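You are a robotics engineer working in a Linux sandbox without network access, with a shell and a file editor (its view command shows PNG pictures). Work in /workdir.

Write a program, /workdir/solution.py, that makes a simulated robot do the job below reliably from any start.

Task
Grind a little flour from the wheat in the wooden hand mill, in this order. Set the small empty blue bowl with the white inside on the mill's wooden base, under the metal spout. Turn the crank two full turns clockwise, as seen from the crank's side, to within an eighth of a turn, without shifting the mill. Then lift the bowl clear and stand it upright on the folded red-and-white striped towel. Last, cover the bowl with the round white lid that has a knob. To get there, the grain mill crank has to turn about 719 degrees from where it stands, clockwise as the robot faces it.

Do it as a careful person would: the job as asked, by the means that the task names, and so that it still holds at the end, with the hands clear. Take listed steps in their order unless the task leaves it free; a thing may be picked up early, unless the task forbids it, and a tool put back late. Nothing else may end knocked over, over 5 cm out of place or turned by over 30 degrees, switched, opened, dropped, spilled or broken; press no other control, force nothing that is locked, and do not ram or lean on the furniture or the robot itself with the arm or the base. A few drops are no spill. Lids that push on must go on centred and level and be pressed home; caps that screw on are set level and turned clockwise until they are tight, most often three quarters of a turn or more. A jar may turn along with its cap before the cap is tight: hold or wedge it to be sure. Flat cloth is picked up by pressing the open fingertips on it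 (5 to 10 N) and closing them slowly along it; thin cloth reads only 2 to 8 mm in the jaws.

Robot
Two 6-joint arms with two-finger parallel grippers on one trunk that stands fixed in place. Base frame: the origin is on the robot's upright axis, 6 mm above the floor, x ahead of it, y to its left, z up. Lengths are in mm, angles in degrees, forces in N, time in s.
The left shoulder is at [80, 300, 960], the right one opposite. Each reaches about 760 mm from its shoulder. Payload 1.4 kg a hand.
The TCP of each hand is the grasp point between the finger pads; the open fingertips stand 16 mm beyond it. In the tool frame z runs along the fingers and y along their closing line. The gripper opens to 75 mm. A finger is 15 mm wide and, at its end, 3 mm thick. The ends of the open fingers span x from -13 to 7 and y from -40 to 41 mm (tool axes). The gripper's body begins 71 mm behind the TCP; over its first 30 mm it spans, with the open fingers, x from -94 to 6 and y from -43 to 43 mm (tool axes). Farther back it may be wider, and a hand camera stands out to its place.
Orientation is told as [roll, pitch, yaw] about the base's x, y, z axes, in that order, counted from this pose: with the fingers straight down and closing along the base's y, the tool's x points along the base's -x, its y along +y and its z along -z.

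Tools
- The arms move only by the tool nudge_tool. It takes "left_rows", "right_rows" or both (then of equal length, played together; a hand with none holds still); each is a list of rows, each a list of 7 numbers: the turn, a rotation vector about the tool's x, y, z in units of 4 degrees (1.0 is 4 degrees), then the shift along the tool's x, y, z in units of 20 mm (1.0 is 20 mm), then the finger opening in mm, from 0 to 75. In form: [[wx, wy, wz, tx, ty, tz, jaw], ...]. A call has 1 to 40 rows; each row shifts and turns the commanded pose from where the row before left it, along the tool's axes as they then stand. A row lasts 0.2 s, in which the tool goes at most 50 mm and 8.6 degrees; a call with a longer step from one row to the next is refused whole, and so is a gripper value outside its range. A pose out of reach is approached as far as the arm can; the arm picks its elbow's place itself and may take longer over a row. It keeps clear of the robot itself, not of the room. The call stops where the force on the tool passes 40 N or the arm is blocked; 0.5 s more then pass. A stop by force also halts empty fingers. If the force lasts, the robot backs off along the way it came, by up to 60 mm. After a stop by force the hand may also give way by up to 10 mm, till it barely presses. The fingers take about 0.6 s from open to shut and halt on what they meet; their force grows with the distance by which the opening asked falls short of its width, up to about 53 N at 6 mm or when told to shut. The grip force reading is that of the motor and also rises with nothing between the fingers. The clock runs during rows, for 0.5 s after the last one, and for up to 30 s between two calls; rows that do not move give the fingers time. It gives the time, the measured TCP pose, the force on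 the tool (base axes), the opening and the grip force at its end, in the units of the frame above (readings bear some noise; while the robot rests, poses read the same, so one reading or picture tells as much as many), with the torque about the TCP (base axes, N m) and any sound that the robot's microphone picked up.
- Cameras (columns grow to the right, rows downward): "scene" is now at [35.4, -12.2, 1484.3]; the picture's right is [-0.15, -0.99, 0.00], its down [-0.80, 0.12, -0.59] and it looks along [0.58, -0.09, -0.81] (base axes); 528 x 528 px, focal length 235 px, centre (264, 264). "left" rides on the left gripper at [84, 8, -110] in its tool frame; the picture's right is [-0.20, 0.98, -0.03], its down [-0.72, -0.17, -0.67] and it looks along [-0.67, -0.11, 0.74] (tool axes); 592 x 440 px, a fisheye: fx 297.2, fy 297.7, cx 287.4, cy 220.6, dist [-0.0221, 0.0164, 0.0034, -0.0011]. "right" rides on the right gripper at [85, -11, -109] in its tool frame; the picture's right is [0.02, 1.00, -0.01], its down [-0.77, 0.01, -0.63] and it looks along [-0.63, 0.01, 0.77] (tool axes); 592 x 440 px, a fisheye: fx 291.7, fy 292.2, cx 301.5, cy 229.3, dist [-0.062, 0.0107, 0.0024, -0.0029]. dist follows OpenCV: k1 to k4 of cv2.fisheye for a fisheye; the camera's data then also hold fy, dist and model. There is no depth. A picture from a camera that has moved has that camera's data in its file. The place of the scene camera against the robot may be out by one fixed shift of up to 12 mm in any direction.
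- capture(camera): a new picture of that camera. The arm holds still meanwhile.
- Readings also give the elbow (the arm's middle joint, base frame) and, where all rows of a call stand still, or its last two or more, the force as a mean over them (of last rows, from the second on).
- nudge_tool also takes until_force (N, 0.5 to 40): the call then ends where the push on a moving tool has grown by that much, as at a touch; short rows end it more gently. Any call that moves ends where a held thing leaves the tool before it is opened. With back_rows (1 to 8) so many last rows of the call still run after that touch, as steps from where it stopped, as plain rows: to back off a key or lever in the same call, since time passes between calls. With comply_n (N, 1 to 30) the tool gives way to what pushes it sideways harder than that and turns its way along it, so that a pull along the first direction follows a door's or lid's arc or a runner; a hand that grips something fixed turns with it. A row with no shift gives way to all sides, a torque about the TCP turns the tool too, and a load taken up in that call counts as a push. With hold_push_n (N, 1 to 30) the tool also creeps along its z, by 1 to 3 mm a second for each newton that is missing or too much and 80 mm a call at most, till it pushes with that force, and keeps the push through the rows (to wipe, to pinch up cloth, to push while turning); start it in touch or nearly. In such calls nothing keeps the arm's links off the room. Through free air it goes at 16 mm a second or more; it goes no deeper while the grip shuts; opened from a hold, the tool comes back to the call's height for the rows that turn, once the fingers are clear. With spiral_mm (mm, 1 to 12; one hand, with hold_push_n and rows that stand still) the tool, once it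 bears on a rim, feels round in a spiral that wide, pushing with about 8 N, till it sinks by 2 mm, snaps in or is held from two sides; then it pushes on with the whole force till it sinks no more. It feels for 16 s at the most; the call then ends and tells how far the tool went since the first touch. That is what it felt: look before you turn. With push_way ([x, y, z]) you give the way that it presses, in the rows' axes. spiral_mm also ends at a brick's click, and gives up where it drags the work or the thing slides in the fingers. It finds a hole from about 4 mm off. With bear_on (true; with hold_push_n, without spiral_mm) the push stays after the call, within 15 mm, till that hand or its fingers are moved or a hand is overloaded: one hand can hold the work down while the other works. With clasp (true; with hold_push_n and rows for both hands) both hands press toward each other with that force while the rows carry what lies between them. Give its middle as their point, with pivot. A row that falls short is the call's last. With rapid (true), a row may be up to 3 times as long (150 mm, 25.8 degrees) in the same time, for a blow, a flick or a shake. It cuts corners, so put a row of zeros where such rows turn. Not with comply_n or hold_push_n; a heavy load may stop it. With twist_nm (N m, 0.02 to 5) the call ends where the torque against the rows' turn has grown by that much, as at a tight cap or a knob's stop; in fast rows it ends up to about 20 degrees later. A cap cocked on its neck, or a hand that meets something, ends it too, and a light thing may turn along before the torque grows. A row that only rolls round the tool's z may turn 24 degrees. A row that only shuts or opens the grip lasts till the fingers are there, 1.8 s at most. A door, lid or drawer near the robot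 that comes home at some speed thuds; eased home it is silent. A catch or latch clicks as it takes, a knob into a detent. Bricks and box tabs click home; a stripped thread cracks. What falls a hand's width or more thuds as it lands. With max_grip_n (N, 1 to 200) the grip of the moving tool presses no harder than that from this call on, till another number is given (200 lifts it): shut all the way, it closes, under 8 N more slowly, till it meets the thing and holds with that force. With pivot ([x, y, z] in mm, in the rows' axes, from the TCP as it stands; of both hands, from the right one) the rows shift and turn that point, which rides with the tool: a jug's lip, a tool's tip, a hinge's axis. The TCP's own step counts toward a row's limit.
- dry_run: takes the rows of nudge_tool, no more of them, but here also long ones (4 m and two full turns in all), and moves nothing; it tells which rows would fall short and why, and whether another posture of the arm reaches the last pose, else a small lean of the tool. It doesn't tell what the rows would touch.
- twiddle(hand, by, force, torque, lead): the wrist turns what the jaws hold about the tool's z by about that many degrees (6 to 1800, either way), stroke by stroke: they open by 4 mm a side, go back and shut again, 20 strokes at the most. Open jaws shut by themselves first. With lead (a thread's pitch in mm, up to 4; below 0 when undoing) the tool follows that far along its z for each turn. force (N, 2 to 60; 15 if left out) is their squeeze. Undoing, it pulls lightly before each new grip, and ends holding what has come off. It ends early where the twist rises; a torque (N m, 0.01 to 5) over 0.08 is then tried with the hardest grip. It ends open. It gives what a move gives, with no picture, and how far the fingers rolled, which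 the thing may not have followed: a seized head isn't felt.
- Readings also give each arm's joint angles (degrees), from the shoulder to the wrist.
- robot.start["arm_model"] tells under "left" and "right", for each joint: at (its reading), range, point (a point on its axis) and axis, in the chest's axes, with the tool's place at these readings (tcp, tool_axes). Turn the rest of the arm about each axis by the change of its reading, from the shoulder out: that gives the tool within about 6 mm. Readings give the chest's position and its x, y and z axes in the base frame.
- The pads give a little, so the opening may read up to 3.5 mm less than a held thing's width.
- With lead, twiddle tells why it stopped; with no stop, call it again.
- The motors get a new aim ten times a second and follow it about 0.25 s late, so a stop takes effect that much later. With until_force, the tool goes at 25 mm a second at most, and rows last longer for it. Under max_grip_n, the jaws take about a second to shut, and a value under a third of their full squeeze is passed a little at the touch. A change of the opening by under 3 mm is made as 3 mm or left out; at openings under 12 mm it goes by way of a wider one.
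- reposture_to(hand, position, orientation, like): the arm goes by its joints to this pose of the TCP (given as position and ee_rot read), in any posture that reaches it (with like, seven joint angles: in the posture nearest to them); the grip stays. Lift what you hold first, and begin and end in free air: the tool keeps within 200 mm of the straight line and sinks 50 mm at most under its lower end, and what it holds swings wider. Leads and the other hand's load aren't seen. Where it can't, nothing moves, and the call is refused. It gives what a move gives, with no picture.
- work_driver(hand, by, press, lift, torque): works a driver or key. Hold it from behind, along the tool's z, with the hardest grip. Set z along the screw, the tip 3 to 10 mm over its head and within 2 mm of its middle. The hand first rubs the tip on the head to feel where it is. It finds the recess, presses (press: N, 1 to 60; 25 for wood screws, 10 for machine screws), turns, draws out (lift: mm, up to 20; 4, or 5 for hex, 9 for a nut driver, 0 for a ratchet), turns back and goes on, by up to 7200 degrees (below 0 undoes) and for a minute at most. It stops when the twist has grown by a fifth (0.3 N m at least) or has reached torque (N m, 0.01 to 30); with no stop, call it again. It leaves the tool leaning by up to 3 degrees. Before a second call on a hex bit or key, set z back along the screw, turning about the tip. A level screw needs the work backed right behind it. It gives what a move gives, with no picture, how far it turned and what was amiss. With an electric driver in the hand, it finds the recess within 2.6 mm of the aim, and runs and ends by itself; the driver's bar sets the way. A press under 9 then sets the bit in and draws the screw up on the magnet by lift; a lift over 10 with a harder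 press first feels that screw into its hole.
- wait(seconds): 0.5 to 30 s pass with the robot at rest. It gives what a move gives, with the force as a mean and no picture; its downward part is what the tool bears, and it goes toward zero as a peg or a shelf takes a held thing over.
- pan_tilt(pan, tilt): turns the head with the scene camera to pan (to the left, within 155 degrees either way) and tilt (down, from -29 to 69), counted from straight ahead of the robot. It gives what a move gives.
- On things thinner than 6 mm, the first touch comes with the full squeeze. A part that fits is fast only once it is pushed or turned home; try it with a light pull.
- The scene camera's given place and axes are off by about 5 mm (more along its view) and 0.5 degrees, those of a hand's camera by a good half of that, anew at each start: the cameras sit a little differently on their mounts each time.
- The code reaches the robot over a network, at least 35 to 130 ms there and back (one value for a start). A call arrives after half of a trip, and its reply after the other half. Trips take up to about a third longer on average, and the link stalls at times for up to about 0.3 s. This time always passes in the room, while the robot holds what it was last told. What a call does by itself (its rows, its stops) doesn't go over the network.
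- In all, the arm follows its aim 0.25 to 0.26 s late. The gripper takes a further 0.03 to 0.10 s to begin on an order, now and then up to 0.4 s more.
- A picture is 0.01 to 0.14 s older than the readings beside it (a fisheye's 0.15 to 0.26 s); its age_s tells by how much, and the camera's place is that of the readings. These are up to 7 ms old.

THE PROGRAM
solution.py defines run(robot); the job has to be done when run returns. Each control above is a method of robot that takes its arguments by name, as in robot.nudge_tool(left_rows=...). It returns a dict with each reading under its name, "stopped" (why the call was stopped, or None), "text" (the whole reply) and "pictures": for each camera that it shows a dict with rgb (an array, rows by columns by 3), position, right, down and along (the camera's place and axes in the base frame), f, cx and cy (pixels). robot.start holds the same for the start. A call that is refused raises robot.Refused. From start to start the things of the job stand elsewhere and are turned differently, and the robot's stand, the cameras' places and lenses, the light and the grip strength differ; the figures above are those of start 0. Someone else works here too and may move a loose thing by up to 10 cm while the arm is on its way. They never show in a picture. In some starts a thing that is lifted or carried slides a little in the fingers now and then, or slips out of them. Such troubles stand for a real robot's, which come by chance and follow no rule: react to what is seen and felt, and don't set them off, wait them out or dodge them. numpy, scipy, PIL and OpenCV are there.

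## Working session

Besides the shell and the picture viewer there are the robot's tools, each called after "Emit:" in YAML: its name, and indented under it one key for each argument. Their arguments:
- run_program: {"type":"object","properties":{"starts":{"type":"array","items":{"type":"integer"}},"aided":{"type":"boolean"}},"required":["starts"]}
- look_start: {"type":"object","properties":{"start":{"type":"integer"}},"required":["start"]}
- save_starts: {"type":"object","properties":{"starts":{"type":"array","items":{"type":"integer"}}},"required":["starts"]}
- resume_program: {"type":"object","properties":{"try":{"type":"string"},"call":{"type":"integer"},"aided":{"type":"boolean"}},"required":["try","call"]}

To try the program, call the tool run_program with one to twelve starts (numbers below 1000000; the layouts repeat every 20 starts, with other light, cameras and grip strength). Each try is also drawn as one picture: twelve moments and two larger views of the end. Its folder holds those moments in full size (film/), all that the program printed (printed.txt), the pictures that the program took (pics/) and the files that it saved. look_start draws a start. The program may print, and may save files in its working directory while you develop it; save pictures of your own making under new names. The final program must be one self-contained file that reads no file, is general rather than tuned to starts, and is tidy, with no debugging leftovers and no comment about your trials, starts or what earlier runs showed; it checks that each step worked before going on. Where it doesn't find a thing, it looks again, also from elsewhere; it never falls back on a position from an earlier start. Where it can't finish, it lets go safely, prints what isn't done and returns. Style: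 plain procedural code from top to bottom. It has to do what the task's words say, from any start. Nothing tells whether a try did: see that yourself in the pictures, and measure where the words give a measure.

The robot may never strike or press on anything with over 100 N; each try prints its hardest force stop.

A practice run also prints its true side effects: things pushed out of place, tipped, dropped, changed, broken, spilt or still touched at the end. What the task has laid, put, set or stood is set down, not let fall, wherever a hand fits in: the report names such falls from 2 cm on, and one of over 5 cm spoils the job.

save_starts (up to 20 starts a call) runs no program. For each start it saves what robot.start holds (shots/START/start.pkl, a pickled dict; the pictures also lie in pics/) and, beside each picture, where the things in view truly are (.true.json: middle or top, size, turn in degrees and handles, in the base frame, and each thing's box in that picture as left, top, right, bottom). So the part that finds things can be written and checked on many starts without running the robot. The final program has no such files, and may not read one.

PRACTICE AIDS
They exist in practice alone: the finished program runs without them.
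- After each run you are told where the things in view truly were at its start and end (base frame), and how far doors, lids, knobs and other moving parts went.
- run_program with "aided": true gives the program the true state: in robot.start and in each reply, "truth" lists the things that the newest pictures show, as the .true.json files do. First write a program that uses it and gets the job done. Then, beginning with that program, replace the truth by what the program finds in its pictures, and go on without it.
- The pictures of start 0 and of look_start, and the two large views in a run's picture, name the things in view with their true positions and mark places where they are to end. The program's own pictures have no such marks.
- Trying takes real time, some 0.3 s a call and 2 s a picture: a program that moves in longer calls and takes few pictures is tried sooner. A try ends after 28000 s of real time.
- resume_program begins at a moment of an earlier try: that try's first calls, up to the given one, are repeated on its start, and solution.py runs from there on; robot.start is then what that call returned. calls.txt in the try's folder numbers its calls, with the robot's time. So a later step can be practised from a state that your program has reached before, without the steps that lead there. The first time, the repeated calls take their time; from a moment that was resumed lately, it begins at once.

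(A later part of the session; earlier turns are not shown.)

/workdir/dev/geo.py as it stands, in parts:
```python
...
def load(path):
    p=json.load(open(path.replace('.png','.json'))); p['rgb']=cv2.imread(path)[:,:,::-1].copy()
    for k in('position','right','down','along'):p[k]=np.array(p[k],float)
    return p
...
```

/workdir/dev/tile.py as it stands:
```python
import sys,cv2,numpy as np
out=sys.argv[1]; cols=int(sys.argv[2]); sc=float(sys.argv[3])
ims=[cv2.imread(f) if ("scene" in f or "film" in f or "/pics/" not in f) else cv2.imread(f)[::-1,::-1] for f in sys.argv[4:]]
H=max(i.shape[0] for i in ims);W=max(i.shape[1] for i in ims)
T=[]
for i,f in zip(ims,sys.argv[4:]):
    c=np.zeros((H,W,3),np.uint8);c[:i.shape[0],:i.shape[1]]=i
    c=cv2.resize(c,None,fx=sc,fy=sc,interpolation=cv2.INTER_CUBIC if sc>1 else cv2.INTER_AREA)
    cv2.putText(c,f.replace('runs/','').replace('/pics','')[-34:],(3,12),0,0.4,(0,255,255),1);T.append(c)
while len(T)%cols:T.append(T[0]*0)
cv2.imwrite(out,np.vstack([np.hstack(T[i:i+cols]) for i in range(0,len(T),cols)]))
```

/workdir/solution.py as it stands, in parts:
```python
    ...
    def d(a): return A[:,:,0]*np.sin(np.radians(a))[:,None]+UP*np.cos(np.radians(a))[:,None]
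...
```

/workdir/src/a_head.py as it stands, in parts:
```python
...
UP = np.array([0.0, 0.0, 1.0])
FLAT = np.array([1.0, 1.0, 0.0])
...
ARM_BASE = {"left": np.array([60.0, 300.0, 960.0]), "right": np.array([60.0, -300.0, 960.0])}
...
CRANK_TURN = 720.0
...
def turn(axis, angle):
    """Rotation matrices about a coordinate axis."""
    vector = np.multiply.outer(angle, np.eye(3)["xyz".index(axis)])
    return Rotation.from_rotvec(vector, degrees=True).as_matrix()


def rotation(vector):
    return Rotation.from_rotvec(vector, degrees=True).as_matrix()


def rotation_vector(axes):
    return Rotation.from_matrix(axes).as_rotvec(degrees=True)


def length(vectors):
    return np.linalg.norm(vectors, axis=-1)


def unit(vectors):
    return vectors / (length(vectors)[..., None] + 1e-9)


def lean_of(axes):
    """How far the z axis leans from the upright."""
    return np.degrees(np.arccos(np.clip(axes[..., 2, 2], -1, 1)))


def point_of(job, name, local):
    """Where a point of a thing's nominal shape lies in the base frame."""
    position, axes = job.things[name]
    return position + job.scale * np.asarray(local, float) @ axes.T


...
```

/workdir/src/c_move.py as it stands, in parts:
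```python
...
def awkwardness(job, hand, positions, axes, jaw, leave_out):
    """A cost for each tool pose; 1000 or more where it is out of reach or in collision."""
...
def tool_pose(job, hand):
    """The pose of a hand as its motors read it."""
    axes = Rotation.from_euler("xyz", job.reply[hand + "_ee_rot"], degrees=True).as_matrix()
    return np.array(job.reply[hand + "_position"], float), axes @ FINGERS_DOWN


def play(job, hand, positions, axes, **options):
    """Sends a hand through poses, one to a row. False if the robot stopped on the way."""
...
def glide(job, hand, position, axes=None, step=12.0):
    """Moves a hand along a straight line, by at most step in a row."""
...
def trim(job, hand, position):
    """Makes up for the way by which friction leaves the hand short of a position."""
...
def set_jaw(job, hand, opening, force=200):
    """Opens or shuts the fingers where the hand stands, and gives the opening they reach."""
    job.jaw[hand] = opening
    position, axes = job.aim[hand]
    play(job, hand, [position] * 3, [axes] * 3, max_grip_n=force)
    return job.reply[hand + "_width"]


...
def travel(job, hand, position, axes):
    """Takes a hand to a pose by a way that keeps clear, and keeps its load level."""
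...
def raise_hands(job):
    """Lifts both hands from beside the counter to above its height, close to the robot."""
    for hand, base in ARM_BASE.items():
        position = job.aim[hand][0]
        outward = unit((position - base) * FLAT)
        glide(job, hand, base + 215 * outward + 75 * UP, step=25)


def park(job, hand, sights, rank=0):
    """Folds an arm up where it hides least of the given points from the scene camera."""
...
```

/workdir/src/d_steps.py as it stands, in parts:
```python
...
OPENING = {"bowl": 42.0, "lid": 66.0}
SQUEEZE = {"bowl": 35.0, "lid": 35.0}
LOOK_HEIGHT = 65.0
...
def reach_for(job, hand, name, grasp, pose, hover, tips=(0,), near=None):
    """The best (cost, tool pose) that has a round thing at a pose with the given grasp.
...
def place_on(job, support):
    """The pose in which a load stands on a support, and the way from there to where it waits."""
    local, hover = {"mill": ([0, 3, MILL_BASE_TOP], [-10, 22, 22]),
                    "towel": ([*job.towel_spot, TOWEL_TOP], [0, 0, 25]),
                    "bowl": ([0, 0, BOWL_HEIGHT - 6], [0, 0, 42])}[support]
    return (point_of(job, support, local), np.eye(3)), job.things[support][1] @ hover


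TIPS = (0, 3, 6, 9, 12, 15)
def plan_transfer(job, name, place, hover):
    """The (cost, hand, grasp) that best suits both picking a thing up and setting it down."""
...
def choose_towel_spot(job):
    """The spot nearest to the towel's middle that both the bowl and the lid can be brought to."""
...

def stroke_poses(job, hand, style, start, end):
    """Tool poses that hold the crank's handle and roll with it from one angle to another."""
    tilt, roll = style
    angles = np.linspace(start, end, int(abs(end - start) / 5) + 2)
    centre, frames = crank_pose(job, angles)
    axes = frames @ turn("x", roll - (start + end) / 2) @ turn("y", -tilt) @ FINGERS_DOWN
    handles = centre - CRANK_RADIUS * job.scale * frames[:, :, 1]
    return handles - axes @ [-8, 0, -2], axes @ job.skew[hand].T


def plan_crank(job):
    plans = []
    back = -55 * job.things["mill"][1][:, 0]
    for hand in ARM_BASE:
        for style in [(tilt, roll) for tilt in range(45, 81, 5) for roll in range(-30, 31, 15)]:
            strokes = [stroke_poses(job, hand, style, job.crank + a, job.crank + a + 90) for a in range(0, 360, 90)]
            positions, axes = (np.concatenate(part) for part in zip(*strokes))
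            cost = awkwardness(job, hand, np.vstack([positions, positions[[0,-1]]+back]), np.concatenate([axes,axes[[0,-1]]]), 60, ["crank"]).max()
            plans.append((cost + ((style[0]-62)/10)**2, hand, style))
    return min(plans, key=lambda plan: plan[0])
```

```bash
cd /workdir; cat > src/b_see.py <<'E'
# ---------------------------------------------------------------- cameras

def project(view, points):
    """Pixel coordinates of points in the base frame."""
    local = (points - view.eye) @ view.axes
    if view.dist is None:
        gain = 1 / np.maximum(local[..., 2], 1e-3)
    else:
        off_axis = np.hypot(local[..., 0], local[..., 1]) + 1e-9
        angle = np.arctan2(off_axis, local[..., 2])
        gain = angle * np.polyval(view.dist, np.minimum(angle, 1.4) ** 2) / off_axis
    return view.centre + view.focal * local[..., :2] * gain[..., None]


def rays(view, pixels):
    """Directions in the base frame in which pixels look."""
    plane = (pixels - view.centre) / view.focal
    angle = np.arctan(length(plane))
    if view.dist is not None:
        for _ in range(10):
            angle = length(plane) / np.polyval(view.dist, np.minimum(angle, 1.4) ** 2)
    return np.column_stack([unit(plane) * np.sin(angle)[:, None], np.cos(angle)]) @ view.axes.T


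def sample(image, pixels):
    """Values of an image at rows of pixels; zero outside it."""
    return cv2.remap(image, pixels.astype(np.float32), None, cv2.INTER_LINEAR)


def view_of(picture):
    """A picture with its camera; 'clear' is zero where the room is hidden."""
    axes = np.column_stack([picture["right"], picture["down"], picture["along"]])
    fisheye = picture.get("model") == "fisheye"
    return SimpleNamespace(
        rgb=np.ascontiguousarray(picture["rgb"]), eye=np.array(picture["position"], float),
        axes=Rotation.from_matrix(axes).as_matrix(),
        focal=np.array([picture["f"], picture.get("fy", picture["f"])]),
        centre=np.array([picture["cx"], picture["cy"]]) - 0.5,
        dist=[*picture["dist"][::-1], 1.0] if fisheye else None,
        clear=np.ones(picture["rgb"].shape[:2], np.float32))


def hide(view, points, margin=9):
    """Marks the part of a view that a convex body covers."""
    hull = cv2.convexHull(project(view, points).clip(-2000, 2000).round().astype(np.int32))
    cv2.fillConvexPoly(view.clear, hull, 0)
    cv2.polylines(view.clear, [hull], True, 0, margin)


def straight_edges(view):
    """For each straight edge: the normal of its plane of sight, its direction, its length."""
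    grey = cv2.cvtColor(view.rgb, cv2.COLOR_RGB2GRAY)
    ends = cv2.createLineSegmentDetector().detect(grey)[0].reshape(-1, 2, 2).astype(float)
    size = length(ends[:, 1] - ends[:, 0])
    keep = (size > 10) & (sample(view.clear, ends).min(axis=1) > 0.5)
    first, second = rays(view, ends[keep, 0]), rays(view, ends[keep, 1])
    return unit(np.cross(first, second)), unit(first + second), size[keep]


def room_axes(edges, guesses, trust):
    """The room's axes as a view shows them: those along which most straight edges run."""
    normals, middles, sizes = edges

    def misses(axes):
        sines = np.sqrt(np.maximum(1 - (middles @ axes) ** 2, 0.05))
        return np.degrees(normals @ axes) / sines, sines

    start = guesses[np.argmax(np.exp(-misses(guesses)[0] ** 2 / 6).sum(axis=2) @ sizes)]
    change = np.zeros(3)
    for width in (2, 2, 1.5, 1, 1, 0.7, 0.5, 0.5, 0.4, 0.4):
        axes = rotation(change) @ start
        miss, sines = misses(axes)
        weight = (np.exp(-0.5 * (miss / np.hypot(width, 22 / sizes)[:, None]) ** 2)
                  / np.hypot(0.5, 22 / sizes)[:, None] ** 2)
        slope = np.cross(axes.T[None], normals[:, None]) / sines[..., None]
        stiffness = np.einsum("nk,nki,nkj->ij", weight, slope, slope) + trust * np.eye(3)
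        pull = np.einsum("nk,nki->i", weight * miss, slope) + trust * change
        change -= 1.3 * np.linalg.solve(stiffness, pull)
    return rotation(change) @ start


def scene_view(job):
    return view_of(job.robot.capture(camera="scene")["pictures"]["scene"])


def hand_view(job, hand):
    """A hand camera's view, set right by the room's edges, which also give the hand's skew."""
    job.reply = job.robot.wait(seconds=0.5)
    view = view_of(job.robot.capture(camera=hand)["pictures"][hand])
    position, axes = tool_pose(job, hand)
    half = job.reply[hand + "_width"] / 2
    finger = np.array([[x, half + y, z] for z, xs, ys in ((17, (-13, 8), (-1, 4)),
                                                          (-50, (-90, 12), (-1, 29)),
                                                          (-66, (-90, 12), (-1, 29)))
                       for x in xs for y in ys])
    body = [[x, y, z] for x in (-94, 10) for y in (-70, 0, 70) for z in (-58, -95, -150)]
    for part in (finger, finger * [1, -1, 1], body):
        hide(view, position + part @ axes.T)
    rows, columns = np.indices(view.clear.shape)
    view.clear[np.hypot(columns - view.centre[0], rows - view.centre[1]) > view.focal[0]] = 0

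    errors = 2.0 * (np.indices((9, 9, 9)).reshape(3, -1).T - 4)
    guesses = rotation(errors[length(errors) < 9]) @ job.room
    correction = job.room @ room_axes(straight_edges(view), guesses, 0.3).T
    job.skew[hand] = axes.T @ correction @ axes
    view.eye, view.axes = position + correction @ (view.eye - position), correction @ view.axes
    return view


E
python3 - <<'E'
p='/workdir/src/d_steps.py'; s=open(p).read()
b=s.index("def stroke_poses"); c=s.index("def plan_crank")
s=s[:b]+'''def see_load(job, hand, name, grasp, view):
    """The grasp as it really is, by the held thing's pose in the view; None if it isn't there."""
    position, axes = tool_pose(job, hand)
    axes = axes @ job.skew[hand]
    frame = axes @ grasp[1].T
    job.things[name] = position - frame @ grasp[0], frame
    if not refit(job, view, name, held=True):
        return None
    origin, frame = job.things[name]
    around = turn("z", np.arange(0, 360, 30))[:, :, 0]
    balls = np.vstack([around * radius + height * UP for radius, height in LOAD_RINGS[name]])
    local = (point_of(job, name, balls) - position) @ axes
    job.load[hand] = np.column_stack([local, np.full(len(local), 5.0)])
    return (position - origin) @ frame, frame.T @ axes


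def pick_up(job, hand, name, grasp):
    """Looks closely at a thing, grips and lifts it. Gives the grasp as seen, or None."""
    job.jaw[hand] = OPENING[name]
    axes = None
    for look in range(4):
        cost, (position, axes) = reach_for(job, hand, name, grasp, job.things[name],
                                           LOOK_HEIGHT * UP, near=axes)
        if cost >= 2000 or look == 3:
            return None
        if look and length(position + LOOK_HEIGHT * UP - tool_pose(job, hand)[0]) < 15:
            break
        if not (travel(job, hand, position + LOOK_HEIGHT * UP, axes)
                and refit(job, hand_view(job, hand), name)):
            return None
    if not (glide(job, hand, position + 35 * UP, axes) and glide(job, hand, position, step=8)
            and trim(job, hand, position)):
        return None
    width = set_jaw(job, hand, 0, SQUEEZE[name])
    print("width", width, (tool_pose(job, hand)[0]-position).round(1))
    if not glide(job, hand, position + 22 * UP, step=6):
        return None
    return see_load(job, hand, name, grasp, hand_view(job, hand))


def set_down(job, hand, name, grasp, support):
    """Carries the held thing over its support, looks at both, and lowers it until it rests."""
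    axes = None
    for look in range(4):
        place, hover = place_on(job, support)
        cost, (position, axes) = reach_for(job, hand, name, grasp, place, hover, TIPS, axes)
        if cost >= 2000:
            return False
        if look and (look == 3 or length(position + hover - tool_pose(job, hand)[0]) < 10):
            break
        job.things.pop(name)
        if not travel(job, hand, position + hover, axes):
            return False
        view = hand_view(job, hand)
        grasp = see_load(job, hand, name, grasp, view)
        if grasp is None or not refit(job, view, support):
            return False
    if not (glide(job, hand, position + 16 * UP, axes, step=6) and trim(job, hand, position + 16 * UP)):
        return False
    log=[]
    for k in range(8):
        glide(job, hand, job.aim[hand][0] - (10 if k==0 else 3) * UP)
        log.append((round(float((job.aim[hand][0]-position)[2]),1),*(tool_pose(job, hand)[0]-position).round(1).tolist(), job.reply[hand+'_wrist_force'][2]))
    print('lower',log)
    glide(job, hand, job.aim[hand][0] * FLAT + tool_pose(job, hand)[0] * UP)
    job.things[name] = place
    return True


def let_go(job, hand, opening):
    job.load[hand] = np.zeros((0, 4))
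    set_jaw(job, hand, opening)
    glide(job, hand, job.aim[hand][0] + LOOK_HEIGHT * UP)


def transfer(job, name, support):
    survey(job, [name, support])
    if support == "towel":
        choose_towel_spot(job)
    cost, hand, grasp = plan_transfer(job, name, *place_on(job, support))
    print(name, support, hand, round(cost,1), round(180-lean_of(grasp[1])))
    grasp = pick_up(job, hand, name, grasp)
    done = grasp is not None and set_down(job, hand, name, grasp, support)
    let_go(job, hand, OPENING[name])
    if done:
        refit(job, hand_view(job, hand), name)
    return done


'''+s[b:c]+'''def plan_crank(job):
    plans = []
    back = -55 * job.things["mill"][1][:, 0]
    for hand in ARM_BASE:
        for style in [(tilt, roll) for tilt in range(45, 81, 5) for roll in range(-30, 31, 15)]:
            strokes = [stroke_poses(job, hand, style, job.crank + a, job.crank + a + 90) for a in range(0, 360, 90)]
            positions, axes = (np.concatenate(part) for part in zip(*strokes))
            cost = awkwardness(job, hand, np.vstack([positions, positions[[0,-1]]+back]), np.concatenate([axes,axes[[0,-1]]]), 60, ["crank"]).max()
            plans.append((cost + ((style[0]-62)/10)**2, hand, style))
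    return min(plans, key=lambda plan: plan[0])


def grind(job):
    survey(job, ["mill", "bowl"])
    cost, hand, style = plan_crank(job)
    print('crank',cost,hand,style)
    back = -55 * job.things["mill"][1][:, 0]
    goal = job.crank + CRANK_TURN
    job.jaw[hand] = 60
    positions, axes = stroke_poses(job, hand, style, job.crank, job.crank + 90)
    travel(job, hand, positions[0] + back, axes[0])
    refit(job, hand_view(job, hand), "mill")
    for end in goal - np.arange(630, -1, -90):
        positions, axes = stroke_poses(job, hand, style, job.crank, end)
        glide(job, hand, positions[0], axes[0]); 
        refit(job, hand_view(job, hand), "mill")
        positions, axes = stroke_poses(job, hand, style, job.crank, end)
        glide(job, hand, positions[0], axes[0]); trim(job, hand, positions[0])
        w = set_jaw(job, hand, 0, 12)
        play(job, hand, positions[1:], axes[1:])
        print('stroke', round(job.crank,1), w, job.reply[hand+'_width'], (tool_pose(job, hand)[0]-positions[-1]).round(1), job.reply[hand+'_wrist_force'])
        job.crank = end
        set_jaw(job, hand, 60, 12)
    glide(job, hand, job.aim[hand][0] + back)
    refit(job, hand_view(job, hand), "mill")


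def survey(job, names):
    sights = [pose[0] for pose in job.things.values()] or job.sights
    for hand in sorted(ARM_BASE, key=lambda hand: -length(job.aim[hand][0] - ARM_BASE[hand])):
        park(job, hand, sights)
    find_all(job, scene_view(job))


LOAD_RINGS = {"bowl": [(27, 5), (44, 22), (53, 45)], "lid": [(62, 7), (45, 5), (20, 5)]}

def run(robot):
    job = SimpleNamespace(robot=robot, reply=robot.start, random=np.random.default_rng(0),
                          things={}, crank=0.0, towel_spot=np.zeros(2), scale=1.08, counter=900,
                          aim={}, jaw={}, skew={}, lens={}, load={})
    for hand in ARM_BASE:
        position, axes = job.aim[hand] = tool_pose(job, hand)
        job.lens[hand] = (robot.start["pictures"][hand]["position"] - position) @ axes
        job.jaw[hand], job.skew[hand], job.load[hand] = 75.0, np.eye(3), np.zeros((0, 4))
    view = view_of(robot.start["pictures"]["scene"])
    room = room_axes(straight_edges(view), turn("z", np.arange(90)), 1.0)
    job.room = turn("z", rotation_vector(room)[2])
    job.eye = view.eye
    pan = robot.start["head pan, tilt"][0]
    job.sights = view.eye * FLAT + 900 * UP + 650 * turn("z", pan + np.arange(-20, 31, 10))[:, :, 0]
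    raise_hands(job)
    survey(job, [])
    for _ in range(3):
        if transfer(job, "bowl", "mill"): break
    grind(job)
    for _ in range(3):
        if transfer(job, "bowl", "towel"): break
    for _ in range(3):
        if transfer(job, "lid", "bowl"): break
    survey(job, [])
'''
open(p,'w').write(s)
E
cat > dev/stub.py <<'E'

import pickle
NAMES={'bowl':'prep bowl','lid':'cereal dispenser lid','towel':'folded tea towel','mill':'grain mill'}
LOG=[]; TR={}
def true_pose(job,name):
    t=TR[NAMES[name]]; s=job.scale
    if name=='mill':
        F=turn('z',t['yaw']-180); return t['centre']-F@[0,-60,131]*s,F
    if name=='towel':
        c=np.array(t['corners']); d=c[2]-c[1] if length(c[2]-c[1])>length(c[1]-c[0]) else c[1]-c[0]
        return np.array([*t['centre'][:2],job.counter]),turn('z',np.degrees(np.arctan2(d[1],d[0])))
    return t['centre']-UP*t['size'][2]/2,np.eye(3)
def keep(job,view,name,held):
    LOG.append(dict(view=vars(view).copy(),name=name,held=held,things=dict(job.things),crank=job.crank,scale=job.scale,counter=job.counter,truth=dict(TR),reply={k:v for k,v in job.reply.items() if k not in('pictures','truth','text')},skew=dict(job.skew)))
def find_all(job,view):
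    job.scale=TR['grain mill']['size'][2]/262; job.counter=TR['grain mill']['foot_top_z'][0]; job.crank=TR['grain mill crank']['now']
    for n in NAMES: job.things[n]=true_pose(job,n)
    keep(job,view,'scene',False)
def refit(job,view,name,held=False):
    keep(job,view,name,held); p=true_pose(job,name); t=TR[NAMES[name]]
    print(' see',name,held,(p[0]-job.things[name][0]).round(1),t.get('tilt'),t.get('yaw'),[rotation_vector(k).round(1).tolist() for k in job.skew.values()])
    if held: return length(p[0]-job.things[name][0])<25
    job.things[name]=p; job.crank=TR['grain mill crank']['now']
    return True
_run=run
def run(robot):
    class Spy:
        start=robot.start
        def __getattr__(s,k): return getattr(robot,k)
        def capture(s,**k):
            r=robot.capture(**k); TR.update({t['name']:t for t in r['truth']}); return r
    try: _run(Spy())
    finally: pickle.dump(LOG,open('log.pkl','wb'))
E
cat src/a_head.py src/b_see.py src/c_move.py src/d_steps.py dev/stub.py > solution.py; df -h /workdir | tail -1
```

```text
/dev/vda        252G  1.5G   80G   2% /
```

Emit:
run_program:
  starts: [0]
  aided: true

```text
start 0: the program ran to its end; ended at 334 s after 192 calls; force stops 0; side effects: none; picture: runs/007_start0/film.png
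truly, at the start (base frame, mm): prep bowl middle [455.0, -54.0, 859.0], turned 75.0 degrees; grain mill's tray top [567.0, -159.0, 858.0], turned 177.0 degrees; grain mill crank middle [464.0, -310.0, 972.0], turned to 0.7 degrees (shut 0.0, open 360.0); folded tea towel middle [604.0, 2.0, 842.0]; cereal dispenser lid middle [484.0, 170.0, 855.0], turned 4.0 degrees; rolling pin middle [420.0, -289.0, 682.0], turned -92.0 degrees; grain mill middle [564.0, -214.0, 956.0], turned 177.0 degrees; baking tool drawer middle [587.0, 210.0, 677.0], slid to 0.0 (shut 0.0, open 373.0); orange half middle [703.0, 382.0, 857.0], turned 108.0 degrees; side plate middle [715.0, 347.0, 845.0], turned 108.0 degrees; rolling pin drawer middle [524.0, -433.0, 676.0], slid to 39.4 (shut 0.0, open 373.0); orange half middle [726.0, 313.0, 857.0], turned 108.0 degrees; juice glass middle [700.0, 166.0, 874.0], turned 136.0 degrees; cutting board middle [557.0, -240.0, 665.0], turned -93.0 degrees; walnut middle [769.0, 70.0, 853.0], turned -133.0 degrees
truly, at the end (base frame, mm): prep bowl middle [567.0, -148.0, 882.0], turned 58.0 degrees; grain mill's tray top [567.0, -159.0, 858.0], turned 177.0 degrees; grain mill crank middle [464.0, -309.0, 963.0], turned to 732.4 degrees (shut 0.0, open 360.0); folded tea towel middle [604.0, 2.0, 842.0]; cereal dispenser lid middle [560.0, -145.0, 925.0], turned -27.0 degrees; grain mill middle [564.0, -214.0, 956.0], turned 177.0 degrees; rolling pin middle [420.0, -289.0, 682.0], turned -92.0 degrees
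truly, parts that move: grain mill crank turns from 0 (shut) to 360 (open) degrees: 0.7 at the start, 0.3 to 732.4 on the way, 732.4 at the end; baking tool drawer slides from 0 (shut) to 373 (open) mm: 0 at the start, 0 to 0 on the way, 0 at the end; rolling pin drawer slides from 0 (shut) to 373 (open) mm: 39.4 at the start, 39.4 to 39.4 on the way, 39.4 at the end; cookie cutter drawer slides from 0 (shut) to 373 (open) mm: 55.5 at the start, 55.5 to 55.5 on the way, 55.5 at the end
, -0.8]
 see mill False [0. 0. 0.] 0 177.0 [[0.0, 0.0, 0.0], [1.3, -0.6, -1.6]]
stroke 164.1 24.2 24.2 [-6.8 11.1  1.9] [-4.3, 1.8, 3.7]
 see mill False [0. 0. 0.] 0 177.0 [[0.0, 0.0, 0.0], [1.0, -0.0, -1.8]]
stroke 258.6 24.4 24.2 [-6.1  1.  -5. ] [-5.2, -4.6, 2.8]
 see mill False [0. 0. 0.] 0 177.0 [[0.0, 0.0, 0.0], [0.8, 0.1, -1.6]]
stroke 370.0 24.2 24.2 [-5.3  2.8  2.6] [-4.3, -2.5, 3.6]
 see mill False [0. 0. 0.] 0 177.0 [[0.0, 0.0, 0.0], [1.5, 0.3, -1.2]]
stroke 452.3 24.2 24.2 [-3.8 -3.5 -7.5] [0.2, 0.2, 1.1]
 see mill False [0. 0. 0.] 0 177.0 [[0.0, 0.0, 0.0], [0.5, -0.7, -1.8]]
stroke 530.2 24.4 24.4 [-5.9 11.3  4.1] [-5.4, 1.2, 2.4]
 see mill False [0. 0. 0.] 0 177.0 [[0.0, 0.0, 0.0], [1.1, -0.4, -1.8]]
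stroke 615.4 24.2 24.2 [-7.   2.2 -7.6] [-8.9, -5.0, 4.5]
 see mill False [0. 0. 0.] 0 177.0 [[0.0, 0.0, 0.0], [-1.1, -0.1, -1.2]]
bowl towel right 0.3 43
 see bowl False [0. 0. 0.] 0 58.0 [[0.0, 0.0, 0.0], [4.7, 0.7, 1.9]]
 see bowl False [0. 0. 0.] 0 58.0 [[0.0, 0.0, 0.0], [4.8, 0.6, 1.3]]
 see bowl False [0. 0. 0.] 0 58.0 [[0.0, 0.0, 0.0], [4.4, 0.2, 1.4]]
bowl towel right 0.3 43
 see bowl False [0. 0. 0.] 0 58.0 [[0.0, 0.0, 0.0], [4.9, 0.7, 1.4]]
 see bowl False [0. 0. 0.] 0 58.0 [[0.0, 0.0, 0.0], [4.9, 0.5, 1.7]]
 see bowl False [0. 0. 0.] 0 58.0 [[0.0, 0.0, 0.0], [5.4, 1.0, 1.2]]
bowl towel right 0.2 43
 see bowl False [0. 0. 0.] 0 58.0 [[0.0, 0.0, 0.0], [5.4, 0.5, 1.5]]
 see bowl False [0. 0. 0.] 0 58.0 [[0.0, 0.0, 0.0], [5.2, 0.8, 1.2]]
 see bowl False [0. 0. 0.] 0 58.0 [[0.0, 0.0, 0.0], [4.8, 0.4, 0.9]]
lid bowl left 16.3 53
 see lid False [0. 0. 0.] 0 4.0 [[4.9, -0.8, 3.6], [4.8, 0.4, 0.9]]
width 28.2 [ 2.1 -0.4  1.5]
 see lid True [-1.2  1.1 -2.3] 3 4.0 [[0.8, -1.0, -0.8], [4.8, 0.4, 0.9]]
 see lid True [-0.2  2.3 -4.9] 3 -25.0 [[-0.2, -0.1, -0.8], [4.8, 0.4, 0.9]]
 see bowl False [0. 0. 0.] 0 58.0 [[-0.2, -0.1, -0.8], [4.8, 0.4, 0.9]]
 see lid True [-4.   2.5 -7.1] 2 -26.0 [[0.1, 0.0, -0.9], [4.8, 0.4, 0.9]]
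 see bowl False [0. 0. 0.] 0 58.0 [[0.1, 0.0, -0.9], [4.8, 0.4, 0.9]]
 see lid True [-3.9  2.3 -7.1] 2 -26.0 [[0.2, 0.4, -0.8], [4.8, 0.4, 0.9]]
 see bowl False [0. 0. 0.] 0 58.0 [[0.2, 0.4, -0.8], [4.8, 0.4, 0.9]]
lower [(12.3, -0.4, -1.0, 12.6, 0.7), (9.3, 0.7, -1.9, 12.2, 4.3), (6.3, 0.7, -2.0, 11.8, 3.1), (3.3, 0.8, -2.1, 11.7, 3.5), (0.3, 0.8, -2.1, 11.5, 4.2), (-2.7, 0.8, -2.3, 11.3, 4.7), (-5.7, 0.8, -2.4, 11.1, 6.1), (-8.7, 0.7, -2.4, 10.7, 6.7)]
 see lid False [-7.   3.   5.4] 0 -27.0 [[0.3, -0.1, -0.7], [4.8, 0.4, 0.9]]
```

```bash
cd /workdir; head -16 runs/007_start0/printed.txt; ls runs/007_start0; python3 dev/tile.py dev/t.png 5 0.6 $(ls runs/007_start0/pics/*.png | grep -v -e 000_ -e scene | sed -n '1,4p;6,12p;18p;26,29p;31,34p')
```

```text
bowl mill right 0.2 39
 see bowl False [0. 0. 0.] 0 75.0 [[0.0, 0.0, 0.0], [2.1, -0.1, -2.1]]
width 3.5 [ 3.5 -1.7  0. ]
 see bowl True [-2.   3.6 -1.5] 5 76.0 [[0.0, 0.0, 0.0], [1.9, 0.0, -2.5]]
 see bowl True [-1.   6.  -0.2] 5 60.0 [[0.0, 0.0, 0.0], [-1.0, 3.4, -2.7]]
 see mill False [0. 0. 0.] 0 177.0 [[0.0, 0.0, 0.0], [-1.0, 3.4, -2.7]]
lower [(24.5, 3.4, 0.3, 21.5, -0.6), (21.5, 2.7, 0.1, 18.9, 0.4), (18.5, 2.1, 0.7, 15.3, -0.2), (15.5, 2.8, 0.7, 13.3, -0.4), (12.5, 2.5, 0.1, 9.6, 0.7), (9.5, 2.1, 0.7, 6.4, 0.3), (6.5, 3.1, 0.7, 4.9, 0.7), (3.5, 3.7, 0.8, 4.2, 3.2)]
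 see bowl False [-0.   7.9  3.2] 0 58.0 [[0.0, 0.0, 0.0], [3.8, -0.0, 1.6]]
crank 2.1791582900161353 right (60, 0)
 see mill False [0. 0. 0.] 0 177.0 [[0.0, 0.0, 0.0], [1.9, 0.3, -1.1]]
 see mill False [0. 0. 0.] 0 177.0 [[0.0, 0.0, 0.0], [1.1, 0.1, -1.7]]
stroke 0.7 24.2 24.2 [-5.   4.1  2.3] [-9.5, -3.0, 7.1]
 see mill False [0. 0. 0.] 0 177.0 [[0.0, 0.0, 0.0], [2.0, 0.0, -1.3]]
stroke 94.0 24.2 24.2 [ -3.2  -5.7 -14.3] [-2.8, 0.9, -0.8]
 see mill False [0. 0. 0.] 0 177.0 [[0.0, 0.0, 0.0], [1.3, -0.6, -1.6]]
stroke 164.1 24.2 24.2 [-6.8 11.1  1.9] [-4.3, 1.8, 3.7]
calls.txt
film
film.png
log.pkl
pics
printed.txt
solution.py
```

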